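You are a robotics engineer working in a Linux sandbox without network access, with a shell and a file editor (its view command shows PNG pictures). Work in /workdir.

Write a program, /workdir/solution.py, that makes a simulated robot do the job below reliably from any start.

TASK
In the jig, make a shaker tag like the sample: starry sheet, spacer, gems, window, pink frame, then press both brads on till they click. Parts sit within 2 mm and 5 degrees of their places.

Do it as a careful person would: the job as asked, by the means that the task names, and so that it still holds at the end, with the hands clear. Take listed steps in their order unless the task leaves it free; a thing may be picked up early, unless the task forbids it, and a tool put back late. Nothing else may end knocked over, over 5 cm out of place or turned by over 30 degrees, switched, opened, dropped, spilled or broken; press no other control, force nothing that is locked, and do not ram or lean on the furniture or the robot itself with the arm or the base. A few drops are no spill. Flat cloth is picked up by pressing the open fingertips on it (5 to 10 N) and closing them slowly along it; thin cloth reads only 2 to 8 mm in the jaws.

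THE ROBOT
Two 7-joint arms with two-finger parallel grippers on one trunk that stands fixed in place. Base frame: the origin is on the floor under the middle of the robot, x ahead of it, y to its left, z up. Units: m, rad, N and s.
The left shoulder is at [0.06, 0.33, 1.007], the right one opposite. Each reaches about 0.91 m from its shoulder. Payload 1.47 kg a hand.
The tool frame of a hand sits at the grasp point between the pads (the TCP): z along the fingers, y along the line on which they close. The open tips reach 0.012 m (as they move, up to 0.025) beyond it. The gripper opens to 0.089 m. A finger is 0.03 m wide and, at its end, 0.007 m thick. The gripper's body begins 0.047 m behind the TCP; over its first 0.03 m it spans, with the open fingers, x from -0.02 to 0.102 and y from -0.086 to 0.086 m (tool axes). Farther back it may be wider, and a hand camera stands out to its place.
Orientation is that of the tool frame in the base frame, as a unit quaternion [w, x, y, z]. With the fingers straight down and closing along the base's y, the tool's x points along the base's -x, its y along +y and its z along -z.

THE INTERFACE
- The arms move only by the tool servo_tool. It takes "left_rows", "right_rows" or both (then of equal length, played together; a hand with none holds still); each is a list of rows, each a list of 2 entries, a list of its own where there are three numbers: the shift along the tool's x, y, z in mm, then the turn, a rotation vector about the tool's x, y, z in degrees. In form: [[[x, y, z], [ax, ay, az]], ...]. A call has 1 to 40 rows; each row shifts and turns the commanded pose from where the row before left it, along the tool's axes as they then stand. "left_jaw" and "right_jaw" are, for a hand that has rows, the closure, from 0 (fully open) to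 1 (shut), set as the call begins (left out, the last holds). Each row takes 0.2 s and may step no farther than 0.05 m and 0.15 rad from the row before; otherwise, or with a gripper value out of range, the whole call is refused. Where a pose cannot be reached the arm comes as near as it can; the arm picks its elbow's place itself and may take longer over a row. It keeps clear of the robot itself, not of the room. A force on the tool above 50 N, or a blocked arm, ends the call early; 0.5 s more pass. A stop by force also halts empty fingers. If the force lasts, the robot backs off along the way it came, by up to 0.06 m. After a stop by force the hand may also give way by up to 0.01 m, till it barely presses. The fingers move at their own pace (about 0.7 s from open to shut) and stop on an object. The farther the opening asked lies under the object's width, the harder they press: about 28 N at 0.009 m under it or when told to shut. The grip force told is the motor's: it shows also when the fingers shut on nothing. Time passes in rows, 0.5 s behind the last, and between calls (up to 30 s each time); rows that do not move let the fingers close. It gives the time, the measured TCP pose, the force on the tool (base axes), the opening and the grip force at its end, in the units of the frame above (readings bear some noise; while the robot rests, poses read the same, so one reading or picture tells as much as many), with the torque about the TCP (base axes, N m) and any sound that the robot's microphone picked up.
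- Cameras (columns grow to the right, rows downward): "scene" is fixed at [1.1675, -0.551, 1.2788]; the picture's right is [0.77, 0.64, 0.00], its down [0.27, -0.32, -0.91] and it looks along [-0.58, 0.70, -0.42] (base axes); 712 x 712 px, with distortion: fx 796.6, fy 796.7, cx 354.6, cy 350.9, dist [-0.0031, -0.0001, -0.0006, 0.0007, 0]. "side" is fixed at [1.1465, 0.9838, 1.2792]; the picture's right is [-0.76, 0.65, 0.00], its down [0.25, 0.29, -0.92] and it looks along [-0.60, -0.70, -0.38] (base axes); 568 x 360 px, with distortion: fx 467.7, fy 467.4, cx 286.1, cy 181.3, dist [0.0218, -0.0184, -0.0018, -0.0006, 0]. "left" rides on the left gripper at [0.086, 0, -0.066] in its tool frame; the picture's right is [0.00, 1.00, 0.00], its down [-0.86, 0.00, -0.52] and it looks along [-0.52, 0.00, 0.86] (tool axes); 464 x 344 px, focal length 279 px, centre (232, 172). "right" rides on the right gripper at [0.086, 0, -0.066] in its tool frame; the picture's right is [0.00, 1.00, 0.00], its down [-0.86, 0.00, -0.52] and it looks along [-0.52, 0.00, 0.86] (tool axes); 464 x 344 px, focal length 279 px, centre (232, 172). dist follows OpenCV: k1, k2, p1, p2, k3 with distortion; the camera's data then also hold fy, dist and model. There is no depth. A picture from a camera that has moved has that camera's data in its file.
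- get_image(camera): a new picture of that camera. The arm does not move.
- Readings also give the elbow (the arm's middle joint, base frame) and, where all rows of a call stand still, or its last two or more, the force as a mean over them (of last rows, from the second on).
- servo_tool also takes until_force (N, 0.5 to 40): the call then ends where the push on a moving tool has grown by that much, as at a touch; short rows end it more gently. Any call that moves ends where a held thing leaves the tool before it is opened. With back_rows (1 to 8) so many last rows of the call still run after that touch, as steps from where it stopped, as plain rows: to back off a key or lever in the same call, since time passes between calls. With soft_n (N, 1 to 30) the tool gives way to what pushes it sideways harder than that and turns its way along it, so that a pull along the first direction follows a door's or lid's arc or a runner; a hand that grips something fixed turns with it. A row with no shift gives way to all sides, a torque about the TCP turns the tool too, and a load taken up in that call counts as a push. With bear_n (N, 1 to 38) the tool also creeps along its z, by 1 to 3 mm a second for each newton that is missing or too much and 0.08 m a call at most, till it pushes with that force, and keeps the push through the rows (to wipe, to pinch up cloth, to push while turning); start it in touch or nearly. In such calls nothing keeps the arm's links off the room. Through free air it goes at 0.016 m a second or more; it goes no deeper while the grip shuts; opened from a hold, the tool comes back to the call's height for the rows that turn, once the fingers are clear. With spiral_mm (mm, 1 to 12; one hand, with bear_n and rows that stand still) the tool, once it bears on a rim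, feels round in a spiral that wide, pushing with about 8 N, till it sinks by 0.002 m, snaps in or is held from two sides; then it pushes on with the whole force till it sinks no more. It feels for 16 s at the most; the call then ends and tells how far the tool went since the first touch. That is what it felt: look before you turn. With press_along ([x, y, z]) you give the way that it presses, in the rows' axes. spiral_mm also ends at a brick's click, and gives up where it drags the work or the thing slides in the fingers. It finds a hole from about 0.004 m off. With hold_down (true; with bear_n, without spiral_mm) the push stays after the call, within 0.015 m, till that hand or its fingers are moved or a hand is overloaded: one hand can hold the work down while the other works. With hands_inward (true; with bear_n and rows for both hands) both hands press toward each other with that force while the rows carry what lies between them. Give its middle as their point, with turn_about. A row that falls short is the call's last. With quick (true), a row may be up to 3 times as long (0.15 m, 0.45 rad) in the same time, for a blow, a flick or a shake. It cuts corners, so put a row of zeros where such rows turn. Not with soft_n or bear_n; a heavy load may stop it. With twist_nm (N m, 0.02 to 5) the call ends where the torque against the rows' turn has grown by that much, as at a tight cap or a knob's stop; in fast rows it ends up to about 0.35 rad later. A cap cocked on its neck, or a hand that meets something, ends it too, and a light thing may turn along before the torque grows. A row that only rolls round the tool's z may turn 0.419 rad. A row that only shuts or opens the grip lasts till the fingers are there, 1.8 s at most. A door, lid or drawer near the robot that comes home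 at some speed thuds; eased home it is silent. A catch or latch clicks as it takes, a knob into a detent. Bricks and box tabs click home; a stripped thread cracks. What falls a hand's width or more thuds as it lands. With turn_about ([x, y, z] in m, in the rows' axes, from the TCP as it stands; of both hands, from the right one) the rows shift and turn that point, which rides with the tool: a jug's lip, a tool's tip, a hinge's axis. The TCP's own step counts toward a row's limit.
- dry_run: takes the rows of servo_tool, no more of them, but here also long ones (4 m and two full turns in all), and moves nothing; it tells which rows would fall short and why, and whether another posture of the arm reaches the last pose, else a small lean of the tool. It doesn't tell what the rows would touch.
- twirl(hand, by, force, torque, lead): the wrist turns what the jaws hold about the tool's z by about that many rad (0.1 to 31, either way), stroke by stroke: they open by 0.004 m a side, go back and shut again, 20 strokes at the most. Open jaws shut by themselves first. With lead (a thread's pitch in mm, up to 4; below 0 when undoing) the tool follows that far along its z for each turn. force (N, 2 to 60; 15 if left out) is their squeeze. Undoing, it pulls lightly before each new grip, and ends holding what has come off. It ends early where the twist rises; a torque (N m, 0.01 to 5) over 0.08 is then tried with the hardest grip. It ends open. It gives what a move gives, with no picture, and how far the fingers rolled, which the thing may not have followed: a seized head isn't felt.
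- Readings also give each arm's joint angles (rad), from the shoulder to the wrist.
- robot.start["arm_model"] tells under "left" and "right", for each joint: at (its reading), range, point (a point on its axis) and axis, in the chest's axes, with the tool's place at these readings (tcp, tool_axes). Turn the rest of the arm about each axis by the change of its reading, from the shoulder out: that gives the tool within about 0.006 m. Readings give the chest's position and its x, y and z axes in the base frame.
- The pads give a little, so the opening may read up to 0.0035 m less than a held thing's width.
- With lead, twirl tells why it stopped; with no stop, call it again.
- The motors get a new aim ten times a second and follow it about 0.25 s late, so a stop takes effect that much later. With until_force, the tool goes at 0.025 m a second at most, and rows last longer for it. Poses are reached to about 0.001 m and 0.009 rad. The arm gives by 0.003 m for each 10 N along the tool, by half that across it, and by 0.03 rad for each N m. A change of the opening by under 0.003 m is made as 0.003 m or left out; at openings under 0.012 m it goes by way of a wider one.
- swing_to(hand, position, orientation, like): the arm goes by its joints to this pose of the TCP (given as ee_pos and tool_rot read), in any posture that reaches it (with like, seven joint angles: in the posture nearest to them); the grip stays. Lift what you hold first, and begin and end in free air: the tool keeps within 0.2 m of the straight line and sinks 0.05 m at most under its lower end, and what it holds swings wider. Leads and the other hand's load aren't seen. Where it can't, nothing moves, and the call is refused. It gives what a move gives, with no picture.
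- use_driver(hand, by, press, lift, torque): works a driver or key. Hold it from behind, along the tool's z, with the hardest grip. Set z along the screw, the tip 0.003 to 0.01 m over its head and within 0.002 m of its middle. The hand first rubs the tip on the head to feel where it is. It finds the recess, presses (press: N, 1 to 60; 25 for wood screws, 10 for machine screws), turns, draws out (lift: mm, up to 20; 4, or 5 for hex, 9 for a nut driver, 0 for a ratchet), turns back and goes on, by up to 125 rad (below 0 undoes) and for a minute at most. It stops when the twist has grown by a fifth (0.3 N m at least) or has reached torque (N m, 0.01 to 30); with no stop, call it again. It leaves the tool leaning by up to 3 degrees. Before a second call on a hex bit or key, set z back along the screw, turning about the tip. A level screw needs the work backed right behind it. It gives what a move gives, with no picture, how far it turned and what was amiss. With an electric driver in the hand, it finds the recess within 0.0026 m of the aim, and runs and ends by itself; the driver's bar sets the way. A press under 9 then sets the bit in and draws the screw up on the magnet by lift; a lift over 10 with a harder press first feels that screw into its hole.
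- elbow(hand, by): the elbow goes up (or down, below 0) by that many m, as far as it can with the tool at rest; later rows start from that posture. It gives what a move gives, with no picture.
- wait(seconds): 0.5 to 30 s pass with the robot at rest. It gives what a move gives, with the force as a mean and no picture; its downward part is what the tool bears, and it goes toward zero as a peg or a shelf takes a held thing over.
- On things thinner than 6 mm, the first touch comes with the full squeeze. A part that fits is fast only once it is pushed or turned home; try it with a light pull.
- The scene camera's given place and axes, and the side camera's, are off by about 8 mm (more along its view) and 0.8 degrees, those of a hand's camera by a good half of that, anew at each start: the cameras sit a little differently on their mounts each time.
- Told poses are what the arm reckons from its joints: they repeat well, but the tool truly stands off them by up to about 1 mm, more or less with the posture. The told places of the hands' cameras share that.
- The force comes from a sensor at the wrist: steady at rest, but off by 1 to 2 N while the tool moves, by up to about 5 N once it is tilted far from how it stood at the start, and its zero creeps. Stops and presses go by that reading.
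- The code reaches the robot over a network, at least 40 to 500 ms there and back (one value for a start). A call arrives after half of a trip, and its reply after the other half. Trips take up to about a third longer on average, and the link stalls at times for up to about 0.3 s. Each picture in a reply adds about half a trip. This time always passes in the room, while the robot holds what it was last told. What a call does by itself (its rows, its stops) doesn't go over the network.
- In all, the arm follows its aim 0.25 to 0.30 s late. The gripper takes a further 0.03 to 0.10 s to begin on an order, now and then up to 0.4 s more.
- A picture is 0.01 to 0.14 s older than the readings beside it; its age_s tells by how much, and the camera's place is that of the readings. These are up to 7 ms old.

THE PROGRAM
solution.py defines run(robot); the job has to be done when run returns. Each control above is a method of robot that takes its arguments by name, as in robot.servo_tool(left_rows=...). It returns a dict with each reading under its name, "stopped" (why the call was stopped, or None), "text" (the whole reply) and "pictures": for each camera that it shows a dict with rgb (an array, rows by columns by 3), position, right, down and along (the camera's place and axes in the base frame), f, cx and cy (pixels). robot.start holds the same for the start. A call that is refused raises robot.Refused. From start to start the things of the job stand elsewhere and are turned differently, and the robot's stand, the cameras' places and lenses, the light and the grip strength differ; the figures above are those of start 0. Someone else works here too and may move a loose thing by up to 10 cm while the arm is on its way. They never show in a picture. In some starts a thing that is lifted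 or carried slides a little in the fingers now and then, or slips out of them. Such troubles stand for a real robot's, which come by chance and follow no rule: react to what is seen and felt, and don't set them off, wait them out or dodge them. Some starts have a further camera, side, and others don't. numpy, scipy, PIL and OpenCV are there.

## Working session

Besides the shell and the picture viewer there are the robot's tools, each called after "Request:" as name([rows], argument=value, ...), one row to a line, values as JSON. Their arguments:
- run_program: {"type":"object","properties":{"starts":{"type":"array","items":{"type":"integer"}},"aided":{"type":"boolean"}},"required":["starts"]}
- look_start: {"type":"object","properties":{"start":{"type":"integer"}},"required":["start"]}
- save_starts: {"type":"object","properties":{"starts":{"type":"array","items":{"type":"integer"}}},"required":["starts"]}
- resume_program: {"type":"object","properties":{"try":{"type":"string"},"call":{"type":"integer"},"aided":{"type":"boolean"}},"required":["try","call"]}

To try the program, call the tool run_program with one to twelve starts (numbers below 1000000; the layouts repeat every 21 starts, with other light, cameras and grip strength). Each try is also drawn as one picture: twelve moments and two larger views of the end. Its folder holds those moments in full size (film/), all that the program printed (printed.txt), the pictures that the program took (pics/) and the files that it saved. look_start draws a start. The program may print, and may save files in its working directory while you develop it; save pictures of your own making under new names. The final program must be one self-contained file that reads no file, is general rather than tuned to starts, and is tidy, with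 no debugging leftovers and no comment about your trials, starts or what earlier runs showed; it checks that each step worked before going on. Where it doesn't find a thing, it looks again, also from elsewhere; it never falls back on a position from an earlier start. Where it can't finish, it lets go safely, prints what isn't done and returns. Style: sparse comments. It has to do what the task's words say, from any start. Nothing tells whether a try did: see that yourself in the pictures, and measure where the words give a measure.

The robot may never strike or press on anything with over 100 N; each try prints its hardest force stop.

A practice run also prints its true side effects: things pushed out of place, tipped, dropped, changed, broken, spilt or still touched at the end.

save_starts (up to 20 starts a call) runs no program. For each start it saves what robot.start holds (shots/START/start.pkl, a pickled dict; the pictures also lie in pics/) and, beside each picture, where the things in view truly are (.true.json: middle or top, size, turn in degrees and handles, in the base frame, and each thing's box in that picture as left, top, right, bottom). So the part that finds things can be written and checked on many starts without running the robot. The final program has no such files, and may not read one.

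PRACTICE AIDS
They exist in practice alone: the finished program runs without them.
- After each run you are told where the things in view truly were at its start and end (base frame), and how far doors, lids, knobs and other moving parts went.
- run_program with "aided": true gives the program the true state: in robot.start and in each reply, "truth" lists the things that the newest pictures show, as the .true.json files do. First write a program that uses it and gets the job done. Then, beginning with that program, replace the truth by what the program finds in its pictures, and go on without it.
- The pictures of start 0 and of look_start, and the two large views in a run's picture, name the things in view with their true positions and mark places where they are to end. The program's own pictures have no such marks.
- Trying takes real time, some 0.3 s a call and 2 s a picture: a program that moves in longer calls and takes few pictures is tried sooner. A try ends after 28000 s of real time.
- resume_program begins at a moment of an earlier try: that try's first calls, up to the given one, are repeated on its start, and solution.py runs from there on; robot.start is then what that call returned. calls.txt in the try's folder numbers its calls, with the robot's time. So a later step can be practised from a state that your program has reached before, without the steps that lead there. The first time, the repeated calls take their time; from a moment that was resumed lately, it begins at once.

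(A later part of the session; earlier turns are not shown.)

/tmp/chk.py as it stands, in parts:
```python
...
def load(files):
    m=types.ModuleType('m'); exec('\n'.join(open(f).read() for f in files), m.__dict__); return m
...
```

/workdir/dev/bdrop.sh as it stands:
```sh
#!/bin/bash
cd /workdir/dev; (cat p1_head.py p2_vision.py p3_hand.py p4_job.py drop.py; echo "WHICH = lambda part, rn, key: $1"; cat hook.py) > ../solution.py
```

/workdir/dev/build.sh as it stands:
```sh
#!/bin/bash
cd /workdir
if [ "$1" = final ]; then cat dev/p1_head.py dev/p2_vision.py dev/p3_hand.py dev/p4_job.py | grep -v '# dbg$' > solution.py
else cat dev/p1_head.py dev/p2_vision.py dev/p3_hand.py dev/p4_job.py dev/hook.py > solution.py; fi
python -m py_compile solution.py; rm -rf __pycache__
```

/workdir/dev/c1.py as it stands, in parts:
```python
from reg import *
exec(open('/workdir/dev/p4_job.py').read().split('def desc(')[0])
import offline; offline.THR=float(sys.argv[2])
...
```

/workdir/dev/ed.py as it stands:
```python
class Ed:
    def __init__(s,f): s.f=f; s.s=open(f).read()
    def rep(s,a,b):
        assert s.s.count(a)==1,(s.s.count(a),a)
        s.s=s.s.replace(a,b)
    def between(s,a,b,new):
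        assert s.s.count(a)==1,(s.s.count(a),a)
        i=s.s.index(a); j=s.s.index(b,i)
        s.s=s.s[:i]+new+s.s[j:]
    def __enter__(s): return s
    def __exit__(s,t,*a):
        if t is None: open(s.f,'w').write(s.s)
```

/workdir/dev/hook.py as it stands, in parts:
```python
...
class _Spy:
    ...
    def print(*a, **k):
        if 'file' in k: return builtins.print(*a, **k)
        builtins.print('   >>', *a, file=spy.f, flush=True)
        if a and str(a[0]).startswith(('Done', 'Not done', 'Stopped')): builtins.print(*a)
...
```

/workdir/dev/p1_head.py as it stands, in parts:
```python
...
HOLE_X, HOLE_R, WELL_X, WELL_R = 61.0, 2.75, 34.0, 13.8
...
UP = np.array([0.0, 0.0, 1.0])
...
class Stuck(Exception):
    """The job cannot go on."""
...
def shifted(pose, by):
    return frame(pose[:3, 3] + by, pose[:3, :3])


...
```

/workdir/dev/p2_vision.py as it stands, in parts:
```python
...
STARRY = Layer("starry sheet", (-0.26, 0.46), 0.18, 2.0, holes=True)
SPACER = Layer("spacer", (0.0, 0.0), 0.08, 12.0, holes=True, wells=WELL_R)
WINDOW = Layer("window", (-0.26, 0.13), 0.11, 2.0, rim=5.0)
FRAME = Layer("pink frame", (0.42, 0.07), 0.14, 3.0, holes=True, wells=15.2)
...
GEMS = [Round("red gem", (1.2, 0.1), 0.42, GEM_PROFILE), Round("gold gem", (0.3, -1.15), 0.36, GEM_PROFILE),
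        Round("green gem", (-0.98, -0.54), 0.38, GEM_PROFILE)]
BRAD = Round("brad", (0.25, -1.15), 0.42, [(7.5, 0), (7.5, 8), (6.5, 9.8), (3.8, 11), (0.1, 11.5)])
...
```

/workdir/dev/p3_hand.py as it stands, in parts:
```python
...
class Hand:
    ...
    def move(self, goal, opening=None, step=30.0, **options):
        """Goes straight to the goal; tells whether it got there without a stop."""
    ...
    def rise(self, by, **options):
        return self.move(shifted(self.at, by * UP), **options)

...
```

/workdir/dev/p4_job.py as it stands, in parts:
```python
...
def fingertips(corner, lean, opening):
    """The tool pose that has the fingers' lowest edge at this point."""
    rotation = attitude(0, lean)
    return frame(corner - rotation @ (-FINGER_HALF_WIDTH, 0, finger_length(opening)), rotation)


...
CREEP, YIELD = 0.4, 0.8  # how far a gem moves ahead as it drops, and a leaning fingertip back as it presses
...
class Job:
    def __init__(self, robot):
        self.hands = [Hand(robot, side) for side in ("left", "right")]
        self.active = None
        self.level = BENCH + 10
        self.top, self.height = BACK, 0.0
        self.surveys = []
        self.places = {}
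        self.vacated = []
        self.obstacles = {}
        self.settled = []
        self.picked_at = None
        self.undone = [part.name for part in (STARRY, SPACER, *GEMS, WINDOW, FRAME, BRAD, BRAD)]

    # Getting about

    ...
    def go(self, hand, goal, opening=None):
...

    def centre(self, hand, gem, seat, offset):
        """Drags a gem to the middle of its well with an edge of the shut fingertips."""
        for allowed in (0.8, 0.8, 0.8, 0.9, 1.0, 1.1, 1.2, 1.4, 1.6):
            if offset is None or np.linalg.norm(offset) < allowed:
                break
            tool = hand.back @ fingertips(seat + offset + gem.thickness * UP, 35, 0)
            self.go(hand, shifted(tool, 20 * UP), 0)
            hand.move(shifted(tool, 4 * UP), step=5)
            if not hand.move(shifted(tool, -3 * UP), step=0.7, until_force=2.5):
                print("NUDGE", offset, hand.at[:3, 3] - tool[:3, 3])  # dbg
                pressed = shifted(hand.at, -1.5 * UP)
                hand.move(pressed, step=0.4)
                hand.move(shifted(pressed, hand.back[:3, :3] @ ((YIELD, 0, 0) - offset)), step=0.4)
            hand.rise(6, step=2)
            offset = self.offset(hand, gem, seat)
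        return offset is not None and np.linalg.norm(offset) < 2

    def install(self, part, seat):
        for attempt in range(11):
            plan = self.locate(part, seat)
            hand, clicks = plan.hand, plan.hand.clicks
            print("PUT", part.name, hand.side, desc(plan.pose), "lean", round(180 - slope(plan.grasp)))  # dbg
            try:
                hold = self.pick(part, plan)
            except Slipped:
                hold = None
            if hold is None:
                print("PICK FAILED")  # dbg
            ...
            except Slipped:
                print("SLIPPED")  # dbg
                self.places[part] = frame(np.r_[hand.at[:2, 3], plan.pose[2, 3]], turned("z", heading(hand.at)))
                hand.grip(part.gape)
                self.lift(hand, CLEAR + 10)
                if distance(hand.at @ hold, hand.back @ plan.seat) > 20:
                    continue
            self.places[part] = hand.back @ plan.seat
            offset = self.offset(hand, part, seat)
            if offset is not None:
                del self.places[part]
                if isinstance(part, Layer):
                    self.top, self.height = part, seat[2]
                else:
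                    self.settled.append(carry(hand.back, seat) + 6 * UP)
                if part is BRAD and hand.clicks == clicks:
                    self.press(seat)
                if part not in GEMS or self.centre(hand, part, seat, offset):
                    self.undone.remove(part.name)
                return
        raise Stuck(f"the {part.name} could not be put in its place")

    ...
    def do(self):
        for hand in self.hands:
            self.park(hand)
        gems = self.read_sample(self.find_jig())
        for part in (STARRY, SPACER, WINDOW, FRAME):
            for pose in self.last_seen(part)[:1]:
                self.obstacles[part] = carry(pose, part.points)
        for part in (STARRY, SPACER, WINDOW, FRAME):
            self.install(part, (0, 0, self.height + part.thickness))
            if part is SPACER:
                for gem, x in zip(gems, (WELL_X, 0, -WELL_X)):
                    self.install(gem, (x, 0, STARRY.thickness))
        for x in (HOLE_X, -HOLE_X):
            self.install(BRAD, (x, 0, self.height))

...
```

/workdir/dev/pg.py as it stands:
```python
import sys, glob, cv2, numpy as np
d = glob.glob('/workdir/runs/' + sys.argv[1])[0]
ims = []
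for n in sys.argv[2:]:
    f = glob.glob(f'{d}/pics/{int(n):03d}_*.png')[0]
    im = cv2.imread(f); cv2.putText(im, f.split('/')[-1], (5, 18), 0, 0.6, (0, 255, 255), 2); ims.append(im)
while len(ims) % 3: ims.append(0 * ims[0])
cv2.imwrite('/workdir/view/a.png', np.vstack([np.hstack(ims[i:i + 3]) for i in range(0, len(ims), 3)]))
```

View /workdir/view/a.png

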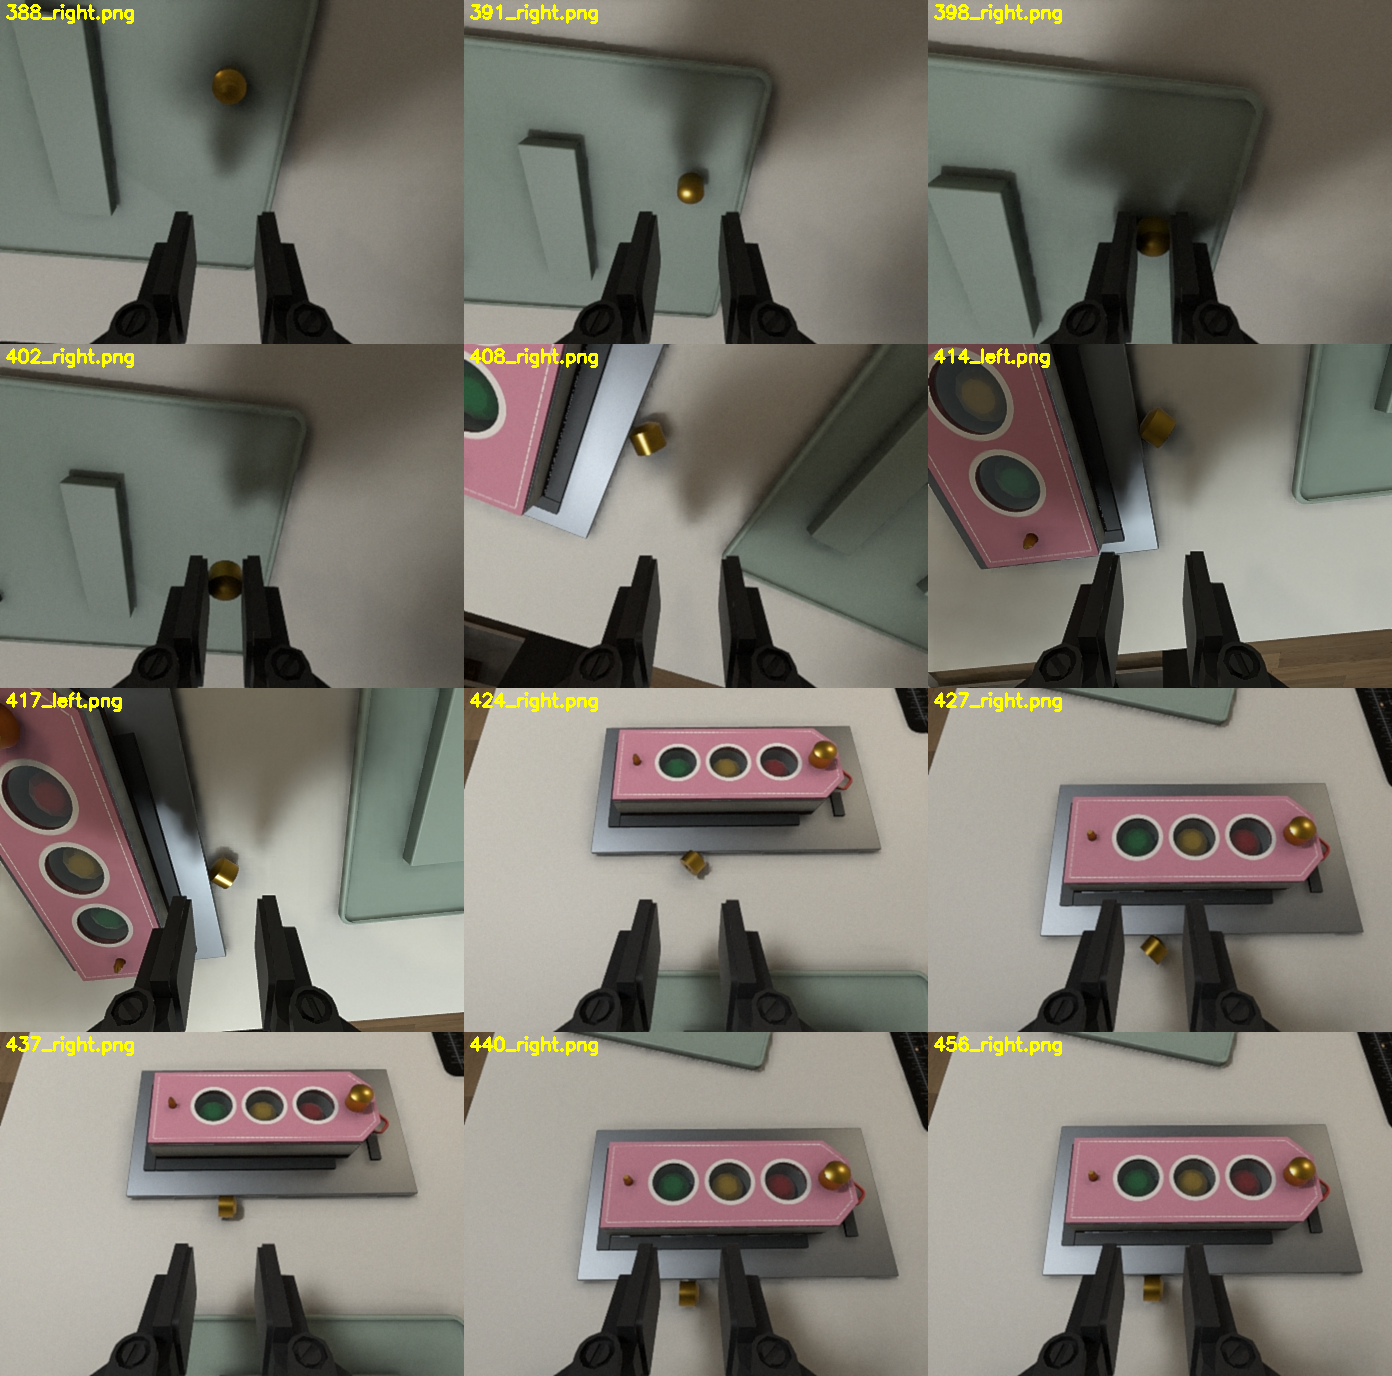

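```bash
cd /workdir && ls runs/029_start60/pics | grep png | tr '\n' ' ' | sed 's/.png//g' | cut -c200-; echo; ls runs/029_start58/pics | grep png | tr '\n' ' ' | sed 's/.png//g' | cut -c200-; echo; awk '$1>125 && $1<290{printf "%s:%s ", $1,substr($4,1,3)}' runs/029_start60/calls.txt; cat runs/029_start58/calls.txt | grep -v "s \(servo_tool\|wait\|get_image\|swing_to\)$" | head
```

```text
 090_right 093_right 097_right 106_right 114_left 123_left 127_left 130_left 133_left 137_left 140_left 143_left 153_left 156_left 159_left 167_left 171_left 174_left 177_left 182_left 188_left 199_left 203_left 206_left 214_left 217_left 220_left 223_left 228_left 233_left 238_left 245_left 256_left 259_left 262_left 270_left 273_left 276_left 279_left 284_left 289_left 294_left 301_left 304_left 312_left 316_left 319_left 322_left 328_left 332_left 340_left 343_left 347_left 350_left 356_left 359_left 363_left 370_left 373_left 376_left 380_left 383_left 386_left 392_left 396_left 408_right 411_right 419_right 422_right 425_right 428_right 431_right 437_right 445_left 

6_left 095_left 099_left 108_left 112_left 115_left 119_left 122_left 132_left 135_left 138_left 147_left 150_left 153_left 157_left 161_left 167_left 172_left 178_left 183_left 190_left 201_left 204_left 208_left 215_left 219_left 222_left 225_left 229_left 235_left 240_left 247_left 250_left 253_left 261_left 264_left 267_left 270_left 275_left 280_left 286_left 290_left 298_left 301_left 305_left 308_left 314_left 318_left 326_left 329_left 332_left 336_left 339_left 342_left 345_left 352_left 356_left 359_left 366_left 369_left 373_left 376_left 379_left 385_left 389_left 401_right 404_right 412_right 415_right 418_right 421_right 424_right 429_right 436_right 443_left 

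126:wai 127:get 128:ser 129:wai 130:get 131:ser 132:wai 133:get 134:ser 135:ser 136:ser 137:ser 138:ser 139:wai 140:get 141:ser 142:wai 143:get 144:ser 145:wai 146:get 147:ser 148:wai 149:get 150:ser 151:ser 152:wai 153:get 154:ser 155:ser 156:ser 157:ser 158:wai 159:get 160:ser 161:ser 162:ser 163:ser 164:ser 165:ser 166:ser 167:ser 168:wai 169:get 170:ser 171:wai 172:get 173:ser 174:wai 175:get 176:ser 177:ser 178:ser 179:ser 180:ser 181:wai 182:get 183:ser 184:wai 185:get 186:ser 187:wai 188:get 189:ser 190:wai 191:get 192:ser 193:ser 194:wai 195:get 196:ser 197:ser 198:ser 199:wai 200:get 201:ser 202:ser 203:ser 204:wai 205:get 206:ser 207:ser 208:ser 209:ser 210:wai 211:get 212:ser 213:ser 214:ser 215:ser 216:ser 217:ser 218:ser 219:ser 220:wai 221:get 222:ser 223:wai 224:get 225:ser 226:wai 227:get 228:ser 229:ser 230:ser 231:ser 232:ser 233:wai 234:get 235:ser 236:wai 237:get 238:ser 239:wai 240:get 241:ser 242:wai 243:get 244:ser 245:ser 246:wai 247:get 248:ser 249:ser 250:ser 251:wai 252:get 253:ser 254:ser 255:ser 256:wai 257:get 258:ser 259:ser 260:ser 261:ser 262:wai 263:get 264:ser 265:wai 266:get 267:ser 268:ser 269:ser 270:ser 271:ser 272:ser 273:wai 274:get 275:ser 276:wai 277:get 278:ser 279:wai 280:get 281:ser 282:wai 283:get 284:ser 285:ser 286:ser 287:ser 288:wai 289:get 
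```

```bash
cd /workdir && python3 dev/pg.py 029_start60 177 182 188 199 233 238 245 294 301
```

```text
(no output)
```

View /workdir/view/a.png

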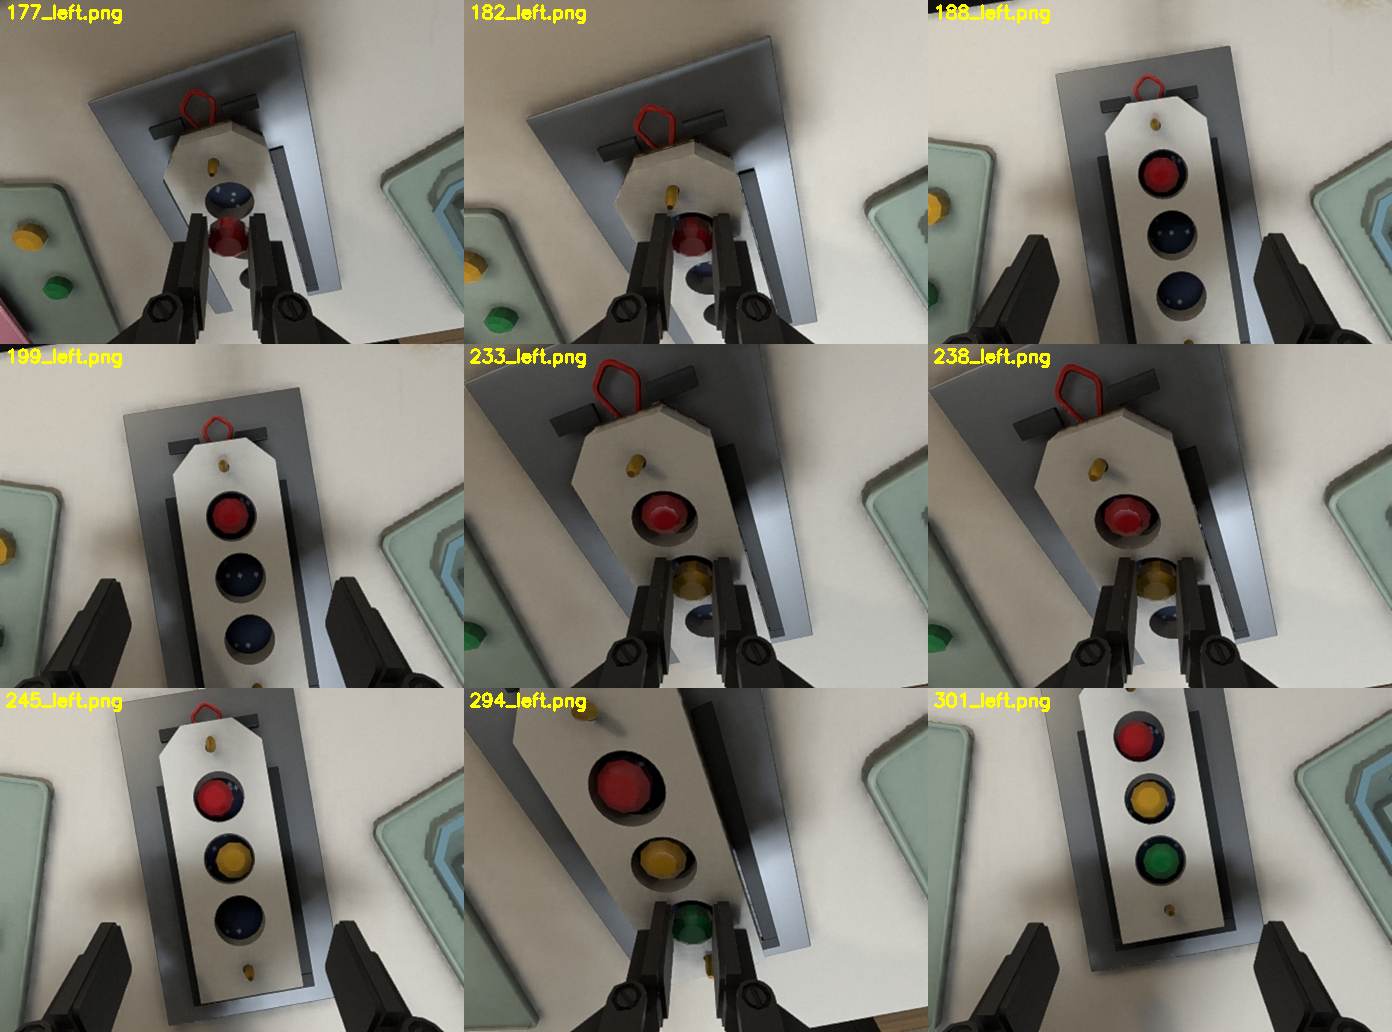

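```bash
cd /workdir && python3 - <<'EOF'
import cv2, numpy as np
d='/workdir/runs/029_start60/pics/'
ims=[]
for n in (188,199,203,220,223,228,233,238,245,256,259,301):
    im=cv2.imread(d+f'{n}_left.png').astype(int)
    m=(im[...,2]>2.2*im[...,1]+10)&(im[...,2]>60)
    m=cv2.morphologyEx(m.astype(np.uint8),cv2.MORPH_OPEN,np.ones((9,9)))
    ys,xs=np.nonzero(m)
    c=(int(xs.mean()),int(ys.mean())) if len(xs) else (232,172)
    cr=cv2.getRectSubPix(im.astype(np.uint8),(130,130),c); cr=cv2.resize(cr,None,fx=2.6,fy=2.6,interpolation=cv2.INTER_CUBIC)
    cr=np.clip(255*(cr/255)**0.7,0,255).astype(np.uint8)
    cv2.putText(cr,str(n),(5,18),0,0.6,(0,255,255),2); ims.append(cr)
cv2.imwrite('/workdir/view/a.png',np.vstack([np.hstack(ims[i:i+4]) for i in range(0,12,4)]))
EOF
```

```text
(no output)
```

View /workdir/view/a.png

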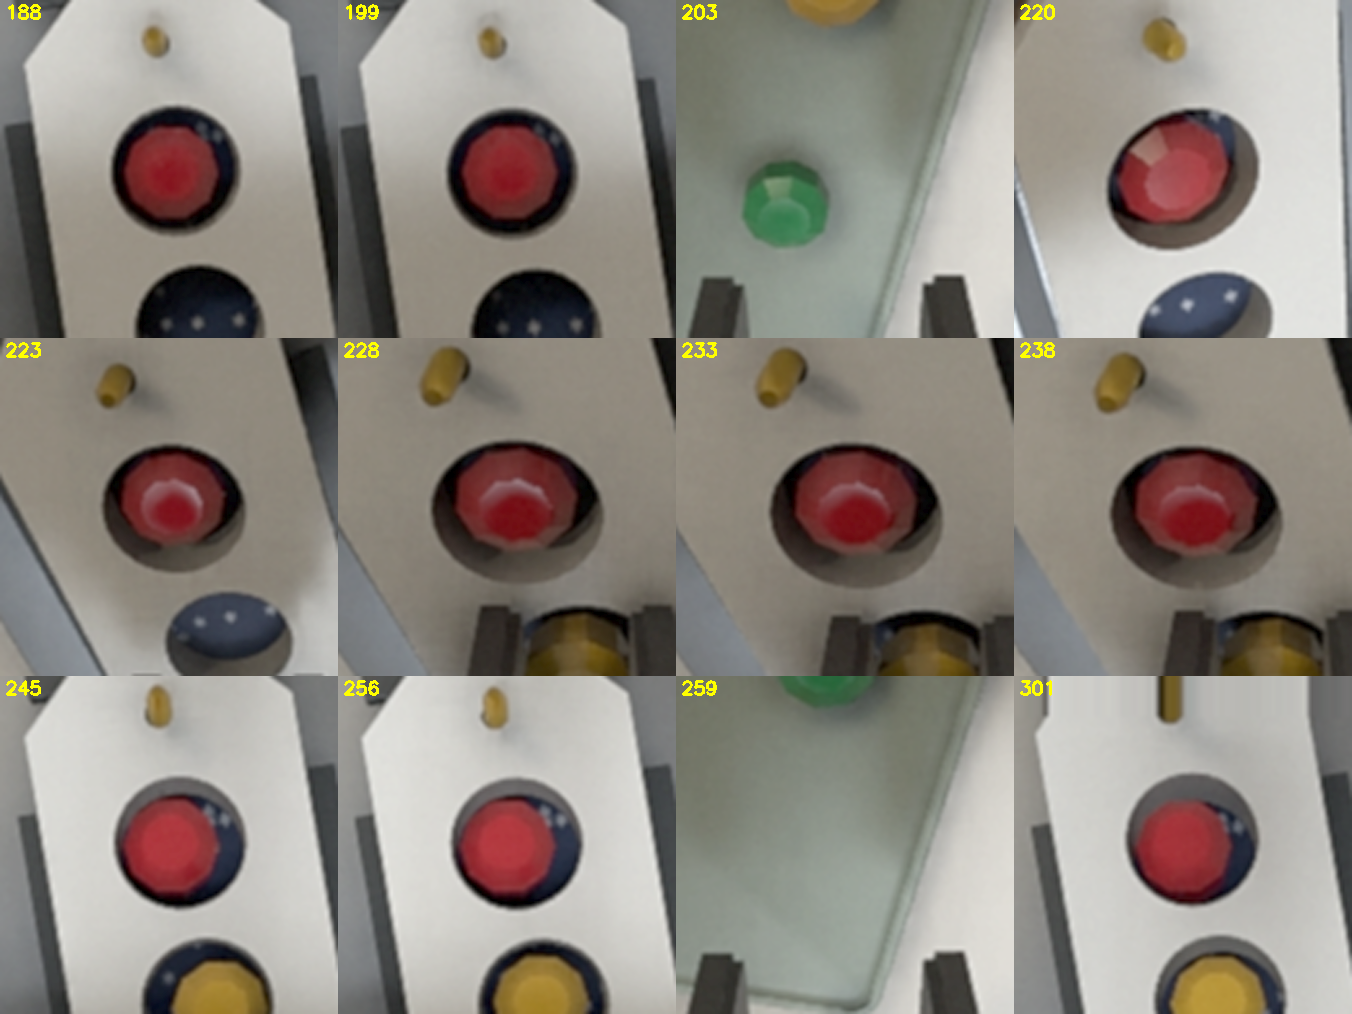

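```bash
cd /workdir && cat > /tmp/e2.py <<'EOF'
import sys; sys.path.insert(0, '/workdir/dev')
from ed import Ed
with Ed('/workdir/dev/p4_job.py') as e:
    e.between('    def centre(self', '    def install(', '''    def drag(self, hand, gem, seat, offset):
        """Drags a gem toward the middle of its well with an edge of the shut fingertips."""
        tool = hand.back @ fingertips(seat + offset + gem.thickness * UP, 35, 0)
        self.go(hand, shifted(tool, 20 * UP), 0)
        hand.move(shifted(tool, 4 * UP), step=5)
        if not hand.move(shifted(tool, -3 * UP), step=0.7, until_force=2.5):
            print("NUDGE", gem.name, offset, hand.at[:3, 3] - tool[:3, 3])  # dbg
            pressed = shifted(hand.at, -1.5 * UP)
            hand.move(pressed, step=0.4)
            hand.move(shifted(pressed, hand.back[:3, :3] @ ((YIELD, 0, 0) - offset)), step=0.4)
        hand.rise(6, step=2)

    def centre(self, placed):
        """Goes over the gems until all lie centred at once, since work on one can jog the others."""
        for allowed in (0.8, 0.8, 0.9, 1.0, 1.1, 1.2, 1.4, 1.6, 1.8, 2.0):
            centred = True
            for hand, gem, seat in placed:
                offset = self.offset(hand, gem, seat)
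                if offset is None:
                    raise Stuck(f"the {gem.name} is no longer in its well")
                if np.linalg.norm(offset) > allowed:
                    self.drag(hand, gem, seat, offset)
                    centred = False
            if centred:
                self.undone.remove("centring of the gems")
                return

''')
    e.rep('''            offset = self.offset(hand, part, seat)
            if offset is not None:
                del self.places[part]''', '''            if self.offset(hand, part, seat) is not None:
                del self.places[part]''')
    e.rep('''                if part not in GEMS or self.centre(hand, part, seat, offset):
                    self.undone.remove(part.name)
                return
''', '''                self.undone.remove(part.name)
                return hand
''')
    e.rep('''    def install(self, part, seat):
''', '''    def install(self, part, seat):
        """Fetches a part and puts it on its seat; gives the hand that did it."""
''')
    e.rep('''                for gem, x in zip(gems, (WELL_X, 0, -WELL_X)):
                    self.install(gem, (x, 0, STARRY.thickness))
''', '''                seats = [(x, 0, STARRY.thickness) for x in (WELL_X, 0, -WELL_X)]
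                self.centre([(self.install(gem, seat), gem, seat) for gem, seat in zip(gems, seats)])
''')
    e.rep('''        self.undone = [part.name for part in (STARRY, SPACER, *GEMS, WINDOW, FRAME, BRAD, BRAD)]
''', '''        self.undone = [part.name for part in (STARRY, SPACER, *GEMS, WINDOW, FRAME, BRAD, BRAD)]
        self.undone.append("centring of the gems")
''')
EOF
python3 /tmp/e2.py && dev/build.sh && ls shots | head -3 && python3 - <<'EOF'
import json,glob
f=sorted(glob.glob('/workdir/shots/*/pics/*scene*.true.json')+glob.glob('/workdir/shots/*/*scene*.true.json'))[0]
t=json.load(open(f))
t=t if isinstance(t,list) else t.get('things',t)
for x in t:
    if 'gem' in str(x) or 'brad' in str(x): print(x)
EOF
cat dev/drop.py dev/bdrop.sh; cat dev/offline.py; ls runs | tail -40 | tr '\n' ' '
```

```text
0
1
10
{'name': 'red gem', 'centre': [0.659, 0.256, 0.768], 'size': [0.02, 0.02, 0.011], 'yaw': -67.0, 'tilt': 0, 'foot_top_z': [0.763, 0.774], 'box': [435, 396, 450, 408]}
{'name': 'gold gem', 'centre': [0.76, 0.299, 0.768], 'size': [0.02, 0.02, 0.011], 'yaw': -67.0, 'tilt': 0, 'foot_top_z': [0.763, 0.774], 'box': [516, 407, 532, 421]}
{'name': 'green gem', 'centre': [0.709, 0.278, 0.768], 'size': [0.02, 0.02, 0.011], 'yaw': -67.0, 'tilt': 0, 'foot_top_z': [0.763, 0.774], 'box': [475, 402, 490, 414]}
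{'name': 'brass brad', 'centre': [0.68, -0.197, 0.769], 'size': [0.015, 0.015, 0.012], 'yaw': -70.0, 'tilt': 0, 'foot_top_z': [0.763, 0.774], 'box': [184, 570, 200, 589]}
{'name': 'brass brad', 'centre': [0.736, -0.176, 0.769], 'size': [0.015, 0.015, 0.012], 'yaw': -70.0, 'tilt': 0, 'foot_top_z': [0.763, 0.774], 'box': [240, 585, 256, 605]}
{'name': 'brad tray', 'centre': [0.678, -0.104, 0.765], 'size': [0.24, 0.19, 0.013], 'yaw': -70.0, 'tilt': 0, 'foot_top_z': [0.759, 0.772], 'box': [118, 460, 383, 641]}


import random as _rn
_bring = Job.bring
LEGS = [2, 2, 3]
_dropped = collections.Counter()
def _drop_bring(self, hand, part, hold, pose, **options):
    seed = int(1e4 * abs(hand.robot.start['right_ee_pos'][0])) + int(np.sum(hand.robot.start['pictures']['scene']['rgb'][::50, ::50]))
    rn = _rn.Random(seed + len(self.undone))
    key = len(self.undone)
    leg, f = rn.choice(LEGS), rn.uniform(0.1, 1.0)
    if WHICH(part, _rn.Random(seed), key) and _dropped[key] == leg:
        goal = pose @ np.linalg.inv(hold)
        mid = nudged(hand.at, f * difference(hand.at, goal)); mid[:3, 3] = hand.at[:3, 3] + f * (goal - hand.at)[:3, 3]
        hand.move(mid); hand.grip(part.width + 3); hand.grip(part.pinch)
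        print('DROPPED', part.name, leg, round(f, 2), desc(hand.at @ hold))
        _dropped[key] += 1
        raise Slipped
    _dropped[key] += 1
    _bring(self, hand, part, hold, pose, **options)
Job.bring = _drop_bring
#!/bin/bash
cd /workdir/dev; (cat p1_head.py p2_vision.py p3_hand.py p4_job.py drop.py; echo "WHICH = lambda part, rn, key: $1"; cat hook.py) > ../solution.py
import sys; sys.path.insert(0, '/workdir/dev')
from util import *
exec(''.join(open(f'/workdir/dev/{n}.py').read() for n in ('p1_head', 'p2_vision')))
np.set_printoptions(precision=2, suppress=True, linewidth=220)
class H:
    def __init__(s): s.mount, s.white = CAMERA_MOUNT, None
def desc(p): return np.r_[p[:3, 3], Rotation.from_matrix(p[:3, :3]).as_euler('xyz', degrees=True)]
def overlay(view, items, k=2):
    im = cv2.resize(view.rgb, None, fx=k, fy=k, interpolation=cv2.INTER_CUBIC).clip(0, 255).astype(np.uint8)
    for part, pose in items:
        P, _ = part.edges(view, pose)
        for u in view.pixels(carry(pose, P)): cv2.circle(im, tuple(np.round((u + 0.5) * k - 0.5).astype(int).tolist()), 1, (0, 255, 0), -1)
    return im
023_start37 024_start38 024_start39 024_start40 024_start41 024_start42 024_start43 024_start44 024_start45 024_start46 024_start47 024_start48 024_start49 025_start1 025_start2 025_start3 025_start4 025_start5 026_start2 026_start3 026_start4 026_start5 027_start3 027_start4 027_start5 028_start6 028_start7 028_start8 029_start50 029_start51 029_start52 029_start53 029_start54 029_start55 029_start56 029_start57 029_start58 029_start59 029_start60 029_start61 
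```

Request:
run_program(starts=[58,60])

```text
start 58: the program ran to its end; ended at 528 s after 378 calls; force stops 0; side effects: none; picture: runs/030_start58/film.png
truly, at the start (base frame, m): starry sheet middle [0.651, -0.091, 0.773], turned -103.0 degrees; thick spacer middle [0.722, 0.474, 0.778], turned -101.0 degrees; clear window middle [0.672, -0.004, 0.773], turned -103.0 degrees; front frame middle [0.705, 0.386, 0.773], turned -101.0 degrees; red gem middle [0.637, 0.324, 0.768], turned -101.0 degrees; gold gem middle [0.746, 0.304, 0.768], turned -101.0 degrees; green gem middle [0.691, 0.314, 0.768], turned -101.0 degrees; brass brad middle [0.606, -0.155, 0.769], turned -103.0 degrees; brass brad middle [0.664, -0.169, 0.769], turned -103.0 degrees; tag back middle [0.701, 0.17, 0.78], turned -90.0 degrees; brad tray middle [0.655, -0.077, 0.765], turned -103.0 degrees; tag jig middle [0.695, 0.17, 0.764], turned -90.0 degrees
truly, at the end (base frame, m): starry sheet middle [0.689, 0.17, 0.771], turned -90.0 degrees; thick spacer middle [0.689, 0.17, 0.778], turned -90.0 degrees; clear window middle [0.69, 0.17, 0.785], turned -90.0 degrees; front frame middle [0.69, 0.17, 0.787], turned -90.0 degrees; red gem middle [0.723, 0.17, 0.777], turned -113.0 degrees; gold gem middle [0.688, 0.17, 0.777], turned -113.0 degrees; green gem middle [0.655, 0.17, 0.777], turned -114.0 degrees; brass brad middle [0.75, 0.17, 0.795], turned -75.0 degrees; brass brad middle [0.628, 0.17, 0.795], turned -76.0 degrees; gem tray middle [0.708, 0.401, 0.765], turned -101.0 degrees; tag back middle [0.7, 0.17, 0.78], turned -90.0 degrees; tag jig middle [0.695, 0.17, 0.764], turned -90.0 degrees
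truly, parts that move: press cover plate turns from 0 (shut) to 108 (open) degrees: 0 at the start, 0 to 0 on the way, 0 at the end; press bed slides from 0 (shut) to 250 (open) mm: 0 at the start, 0 to 0 on the way, 0 at the end; floating hinge of the press cover slides from 0 (shut) to 1 (open) mm: -0.3 at the start, -0.3 to -0.3 on the way, -0.3 at the end; cover of the winter card turns from 0 (shut) to 170 (open) degrees: -0 at the start, -0 to -0 on the way, -0 at the end
Done: the tag is assembled and both brads clicked.

start 60: the program ran to its end; ended at 554 s after 421 calls; force stops 0; side effects: none; picture: runs/030_start60/film.png
truly, at the start (base frame, m): starry sheet middle [0.655, -0.128, 0.773], turned -68.0 degrees; thick spacer middle [0.72, 0.434, 0.778], turned -107.0 degrees; clear window middle [0.622, -0.044, 0.773], turned -68.0 degrees; front frame middle [0.694, 0.348, 0.773], turned -107.0 degrees; red gem middle [0.62, 0.295, 0.768], turned -107.0 degrees; gold gem middle [0.725, 0.262, 0.768], turned -107.0 degrees; green gem middle [0.673, 0.279, 0.768], turned -107.0 degrees; brass brad middle [0.654, -0.207, 0.769], turned -68.0 degrees; brass brad middle [0.71, -0.185, 0.769], turned -68.0 degrees; tag back middle [0.701, 0.12, 0.78], turned -90.0 degrees; tag jig middle [0.695, 0.12, 0.764], turned -90.0 degrees; brad tray middle [0.65, -0.114, 0.765], turned -68.0 degrees
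truly, at the end (base frame, m): starry sheet middle [0.689, 0.12, 0.771], turned -90.0 degrees; thick spacer middle [0.689, 0.12, 0.778], turned -90.0 degrees; clear window middle [0.689, 0.12, 0.785], turned -90.0 degrees; front frame middle [0.689, 0.12, 0.787], turned -90.0 degrees; red gem middle [0.723, 0.12, 0.777], turned -120.0 degrees; gold gem middle [0.689, 0.12, 0.777], turned -118.0 degrees; green gem middle [0.655, 0.12, 0.777], turned -119.0 degrees; brass brad middle [0.75, 0.12, 0.795], turned -43.0 degrees; brass brad middle [0.628, 0.12, 0.795], turned -43.0 degrees; gem tray middle [0.699, 0.363, 0.765], turned -107.0 degrees; paper sheet middle [0.881, 0.655, 0.761], its own corners [[0.86, 0.782, 0.759], [0.757, 0.688, 0.759], [0.902, 0.528, 0.762], [1.005, 0.622, 0.762]], 100% lying open; paper sheet middle [0.884, 0.66, 0.761], its own corners [[0.86, 0.786, 0.759], [0.759, 0.69, 0.759], [0.907, 0.533, 0.762], [1.009, 0.629, 0.762]], 100% lying open
truly, parts that move: press cover plate turns from 0 (shut) to 108 (open) degrees: 0 at the start, 0 to 0 on the way, 0 at the end; press bed slides from 0 (shut) to 250 (open) mm: 0 at the start, 0 to 0 on the way, 0 at the end; cover of the winter card turns from 0 (shut) to 170 (open) degrees: -0 at the start, -0 to -0 on the way, -0 at the end
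Done: the tag is assembled and both brads clicked.
```

```bash
cd /workdir && tail -48 runs/029_start58/calls.txt | awk '{printf "%s:%s:%s ", $1,$2,substr($4,1,3)}'; echo; python3 dev/summ.py 030 | cut -c1-420; grep -h "the force on the tool\b.*50\|above 50\|too high\|overload" runs/02[0-8]*/log.txt | cut -c1-260 | head; grep -H DROPPED runs/02[5-8]*/log.txt | grep -i "brad" | cut -c1-120
```

```text
358:493.5:get 359:494.8:ser 360:495.9:wai 361:496.1:get 362:497.2:ser 363:498.9:ser 364:503.7:ser 365:504.6:ser 366:505.9:ser 367:507.1:wai 368:507.3:get 369:509.1:ser 370:510.3:wai 371:510.5:get 372:513.3:ser 373:514.5:wai 374:514.7:get 375:516.4:ser 376:517.5:wai 377:517.7:get 378:519.0:ser 379:520.1:wai 380:520.3:get 381:523.0:ser 382:524.1:ser 383:525.1:ser 384:526.3:wai 385:526.5:get 386:530.0:ser 387:531.6:ser 388:533.0:ser 389:534.3:ser 390:535.5:wai 391:535.7:get 392:537.8:ser 393:540.2:swi 394:541.8:swi 395:543.6:ser 396:545.2:ser 397:546.3:wai 398:546.5:get 399:548.9:ser 400:551.6:ser 401:554.3:ser 402:557.0:ser 403:558.5:ser 404:560.3:ser 405:562.1:swi 
== 030_start58
 call 691.2 170.2 770.9 0.1 e0.00 calr 690.7 169.2 770.7 0.0 e0.00 S
54 starry l L10 flF-5.81 g(-0.3 -0.5 0.1 -0.0 s0.76) h71(0.0 0.0 0.7 -1.7 -0.6 -0.1 s0.67) d8.8 dn(-0.4 -0.7 3.8) R(-0.4 -0.1 -0.7 s0.81)
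81 spacer l L10 flF-7.6 g(-0.1 0.2 -0.1 0.2 s0.62) d7.8 dn(0.4 0.0 -0.2) R(0.0 0.2 0.1 s0.94)
112 red ge l L0 flT0.5 g(0.3 0.3 -0.2 -0.1 s0.87) g(0.3 -0.2 -0.5 0.2 s0.42) dn(0.4 -0.2 8.5) g(-0.3 0.1 0.0 -0.2 s0.79) R(-0.1 -0.3 0.0 s0.69)
144 gold g l L0 flT-0.14 h151(0.2 0.0 0.0 s0.29) g(0.1 0.1 -0.1 0.0 s0.90) h164(1.3 0.5 0.0 s0.34) g(0.1 -0.2 -0.5 0.1 s0.61) dn(2.3 0.0 8.2) h169(-0.8 -0.1 0.0 s0.41) g(-0.0 0.1 -0.6 0.0 s0.61) dn(-0.5 0.2 8.1) g(-0.3 -0.5 -0.3 -0.1 s0.97) R(-0.4 0.4 0.0 s0.81)
181 green  l L0 flT0.1 g(0.5 0.1 -0.4 0.0 s0.86) g(-0.5 -0.2 -0.3 -0.0 s0.59) dn(0.1 0.5 8.6) g(-0.3 -0.2 0.1 -0.1 s0.84) R(0.6 0.6 0.0 s0.73) g(0.2 -0.1 -0.0 -0.0 s0.78) R(-0.5 -0.4 0.0 s0.68) g(0.0 0.1 -0.2 0.0 s0.96) R(-0.4 0.1 0.0 s0.75) g(-0.3 0.0 -0.1 0.1 s0.83) R(0.4 1.1 0.0 s0.71) !219 NUDGE green gem [0.37 1.15 0.  ] [ 0.26  0.17 -0.9 g(0.6 -0.1 -0.1 -0.1 s0.79) R(-0.4 -0.4 0.0 s0.68) g(-0.4 -0.1 -0.1 -0.0 s
235 window l L10 flF-6.55 g(-0.0 0.2 -0.1 -0.0 s0.77) d8.0 dn(0.6 -0.2 3.0) R(0.8 -0.3 0.0 s0.99)
261 pink f l L10 flF-8.01 g(0.8 -0.1 -0.4 0.1 s0.60) d6.7 dn(-0.3 0.0 2.3) R(-0.1 0.1 -0.1 s0.98)
290 brad l l L6 flT0.08 g(-0.5 0.0 -0.2 -0.1 s0.83) d4.4 dn(-0.6 -0.3 1.6) R(-0.1 0.0 1.0 s0.50)
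315 PRESS left 14 t0.0 b15:-0.2 [snap@322] b25:-1.4
333 brad r r L15 flT-1.18 g(0.0 -0.3 -0.4 -0.2 s0.76) d3.8 dn(0.3 0.2 2.2) R(-0.4 0.5 1.0 s0.61)
364 PRESS left 0 t-0.1 b15:-0.4 [snap@374] b25:-1.4 !378 Done: the tag is assembled and both brads clicked.
== 030_start60
 call 691.1 121.0 770.6 -0.1 e0.00 calr 691.6 120.5 771.2 -0.2 e0.00 S
57 starry r L25 flF-5.41 g(0.3 -0.2 0.1 0.1 s0.66) d8.0 dn(0.2 0.3 0.9) R(0.8 -0.1 -0.8 s0.73)
96 spacer l L10 flF-6.88 g(0.3 0.1 -0.2 -0.1 s0.57) d9.0 dn(-0.1 -0.7 -0.3) R(0.2 -0.9 -0.3 s0.96)
127 red ge l L0 flT-1.98 g(-0.3 -0.3 -0.4 0.1 s0.84) g(0.4 -0.2 -0.5 0.3 s0.40) dn(0.3 0.3 8.3) g(0.3 -0.4 0.1 -0.3 s0.81) R(0.0 0.0 0.0 s0.71)
159 gold g l L0 flT-0.09 g(-0.8 0.7 -0.3 0.0 s0.78) h179(0.4 0.9 -0.0 s0.41) g(0.1 -0.2 -0.5 0.1 s0.50) dn(0.2 1.0 8.6) g(-0.3 -0.1 -0.5 0.0 s0.57) dn(1.3 -0.1 8.6) g(0.0 0.1 -0.6 0.1 s0.58) dn(-0.6 -0.7 8.6) g(-0.2 0.0 -0.4 -0.1 s0.55) dn(1.3 1.0 8.8) h199(-0.0 -0.8 -0.0 s0.38) g(-0.5 -0.0 -0.3 0.0 s0.57) dn(1.2 -1.3 8.9) g(-0.1 0.2 -0.1 -0.1 s0.97) R(0.1 -1.6 0.0 s0.85)
212 green  l L0 flT-1.05 g(-0.6 1.1 -0.1 0.1 s0.86) g(-0.0 -0.8 -0.3 0.0 s0.52) dn(0.8 1.2 8.2) g(-0.0 0.1 -0.3 -0.1 s0.57) dn(-0.4 -0.0 8.1) g(0.3 -0.5 0.0 -0.0 s0.86) R(-0.9 0.5 0.0 s0.72) g(0.3 0.3 -0.1 -0.1 s0.80) R(-0.1 -0.1 0.0 s0.70) g(-0.0 -0.3 -0.2 0.0 s0.96) R(0.1 -1.5 0.0 s0.84) !252 NUDGE gold gem [ 0.09 -1.5   0.  ] [ 0.23 -0.03 -1 g(-0.2 0.1 0.1 0.0 s0.86) R(-0.8 0.6 0.0 s0.76) !262 NUDGE green gem [-0.
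278 window l L10 flF-4.97 h286(-0.9 0.1 -0.1 s0.78) g(-0.4 -0.1 -0.5 0.2 s0.80) d7.8 dn(0.2 0.0 3.2) R(0.2 -0.0 -0.3 s0.99)
307 pink f l L10 flF-6.09 g(0.4 0.3 -0.1 -0.0 s0.60) d6.2 dn(0.4 -0.2 2.8) R(0.5 -0.1 -0.3 s0.98)
336 brad l l L24 flT0.79 g(0.6 -0.8 -0.3 0.1 s0.76) d4.7 dn(0.5 -0.4 1.3) R(0.2 -0.1 1.0 s0.53)
364 PRESS left 14 t-0.2 b15:-0.4 [snap@371] b25:-1.8
382 brad r r L6 flT-0.6 g(-0.5 0.2 -0.5 0.0 s0.61) d4.7 dn(-0.2 -0.1 1.3) R(-0.2 -0.1 1.0 s0.58)
407 PRESS left 0 t-0.1 b15:-0.7 [snap@417] b25:-1.6 !421 Done: the tag is assembled and both brads clicked.
190 servo l t312 689.2 274.3 793.0 F [-0.4, 0.1, 0.1] o15.6 g0 q 0.2 0.8 -0.2 1.5 0.1 0.9 -0.1 {'jaw': 0.89} stops so far: 1, the hardest at 50 N stopped in row 1 (left hand): the force on the tool passed its limit at 50 N (the readings are from after the stop
593 servo r t747 709.5 -23.8 827.8 F [-1.1, 0.0, 2.8] o0.0 g22 q 0.3 0.8 0.2 1.3 -0.2 0.8 0.1 {'bear_n': 25, 'soft_n': 2, 'press_along': [-0.24374764911606767, -0.001984746264595487, 0.9698366585836277]} heard: snap stops so far: 1, the hardest at 50 N stopped
runs/028_start6/log.txt:   >> DROPPED brad 2 0.7 [699.63 -29.59 800.74   0.06  -0.21  25.45]
runs/028_start6/log.txt:   >> DROPPED brad 2 0.5 [577.59 -29.52 802.05   0.13  -0.1   30.19]
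runs/028_start7/log.txt:   >> DROPPED brad 2 0.59 [802.93  67.73 803.36   0.06  -0.15  28.17]
runs/028_start7/log.txt:   >> DROPPED brad 2 0.81 [680.54  69.82 800.95   0.03   0.34  33.37]
runs/028_start8/log.txt:   >> DROPPED brad 3 0.25 [802.53 -30.99 800.     0.08   0.04  22.53]
runs/028_start8/log.txt:   >> DROPPED brad 3 0.21 [679.48 -31.09 798.87  -0.1   -0.26  26.01]
```

```bash
cd /workdir && cat > solution.py <<'EOF'
def run(robot):
    print("\n".join(l[:400] for l in robot.start["text"].splitlines() if not l.startswith(("chest", "left_j", "right_j", "left_el", "right_el"))))
EOF
```

```text
(no output)
```

Request:
resume_program(try="029_start58", call=399)

```text
start 58: the program ran to its end; ended at 549 s after 0 calls; force stops 1, the hardest at 50 N; side effects: shake brad1 is still touched; picture: runs/031_start58/film.png
truly, at the start (base frame, m): starry sheet middle [0.651, -0.091, 0.773], turned -103.0 degrees; thick spacer middle [0.722, 0.474, 0.778], turned -101.0 degrees; clear window middle [0.672, -0.004, 0.773], turned -103.0 degrees; front frame middle [0.705, 0.386, 0.773], turned -101.0 degrees; red gem middle [0.637, 0.324, 0.768], turned -101.0 degrees; gold gem middle [0.746, 0.304, 0.768], turned -101.0 degrees; green gem middle [0.691, 0.314, 0.768], turned -101.0 degrees; brass brad middle [0.606, -0.155, 0.769], turned -103.0 degrees; brass brad middle [0.664, -0.169, 0.769], turned -103.0 degrees; tag back middle [0.701, 0.17, 0.78], turned -90.0 degrees; brad tray middle [0.655, -0.077, 0.765], turned -103.0 degrees; tag jig middle [0.695, 0.17, 0.764], turned -90.0 degrees
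truly, at the end (base frame, m): starry sheet middle [0.691, 0.168, 0.771], turned -90.0 degrees; thick spacer middle [0.691, 0.168, 0.778], turned -90.0 degrees; clear window middle [0.691, 0.168, 0.785], turned -91.0 degrees; front frame middle [0.691, 0.169, 0.787], turned -91.0 degrees; red gem middle [0.725, 0.168, 0.777], turned -113.0 degrees; gold gem middle [0.69, 0.168, 0.777], turned -113.0 degrees; green gem middle [0.656, 0.169, 0.777], turned -114.0 degrees; brass brad middle [0.752, 0.168, 0.795], turned -75.0 degrees; brass brad middle [0.63, 0.169, 0.796], turned -77.0 degrees; tag back middle [0.702, 0.169, 0.78], turned -90.0 degrees; tag jig middle [0.695, 0.169, 0.764], turned -90.0 degrees; brad tray middle [0.655, -0.077, 0.765], turned -103.0 degrees; gem tray middle [0.708, 0.4, 0.765], turned -101.0 degrees; sample tag middle [0.951, 0.149, 0.825], turned -89.0 degrees; gift tag middle [0.976, 0.273, 0.769], turned -124.0 degrees; cover of the winter card middle [0.948, 0.43, 0.763], turned to -0.0 degrees (shut 0.0, open 170.0)
truly, parts that move: press cover plate turns from 0 (shut) to 108 (open) degrees: 0 at the start, 0 to 0 on the way, 0 at the end; press bed slides from 0 (shut) to 250 (open) mm: 0 at the start, 0 to 0 on the way, 0 at the end; floating hinge of the press cover slides from 0 (shut) to 1 (open) mm: -0.3 at the start, -0.3 to -0.3 on the way, -0.3 at the end; cover of the winter card turns from 0 (shut) to 170 (open) degrees: -0 at the start, -0 to -0 on the way, -0 at the end
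time_s: 548.9
left_ee_pos: [0.6301, 0.1685, 0.8266]
left_tool_rot: [-0.001, 0.991, -0.137, 0.002]
left_contact_force: [-0.7, 0.3, 0.2]
left_torque: [-0.05, -0.1, 0.0]
left_opening: 0.0
left_grip_force: 22.2
right_ee_pos: [0.5194, -0.5205, 0.9805]
right_tool_rot: [0.022, 0.977, -0.171, 0.129]
right_contact_force: [0.0, 0.0, -0.5]
right_torque: [0.0, -0.03, 0.0]
right_opening: 0.022
right_grip_force: 0.0
left joints allow a turn about the tool's z of: [3.491, -3.491]
stops so far: 1, the hardest at 50 N
stopped in row 8 (left hand): the force on the tool changed by as much as was asked; the commanded pose now lies on the row's line, as far along as the tool got
```

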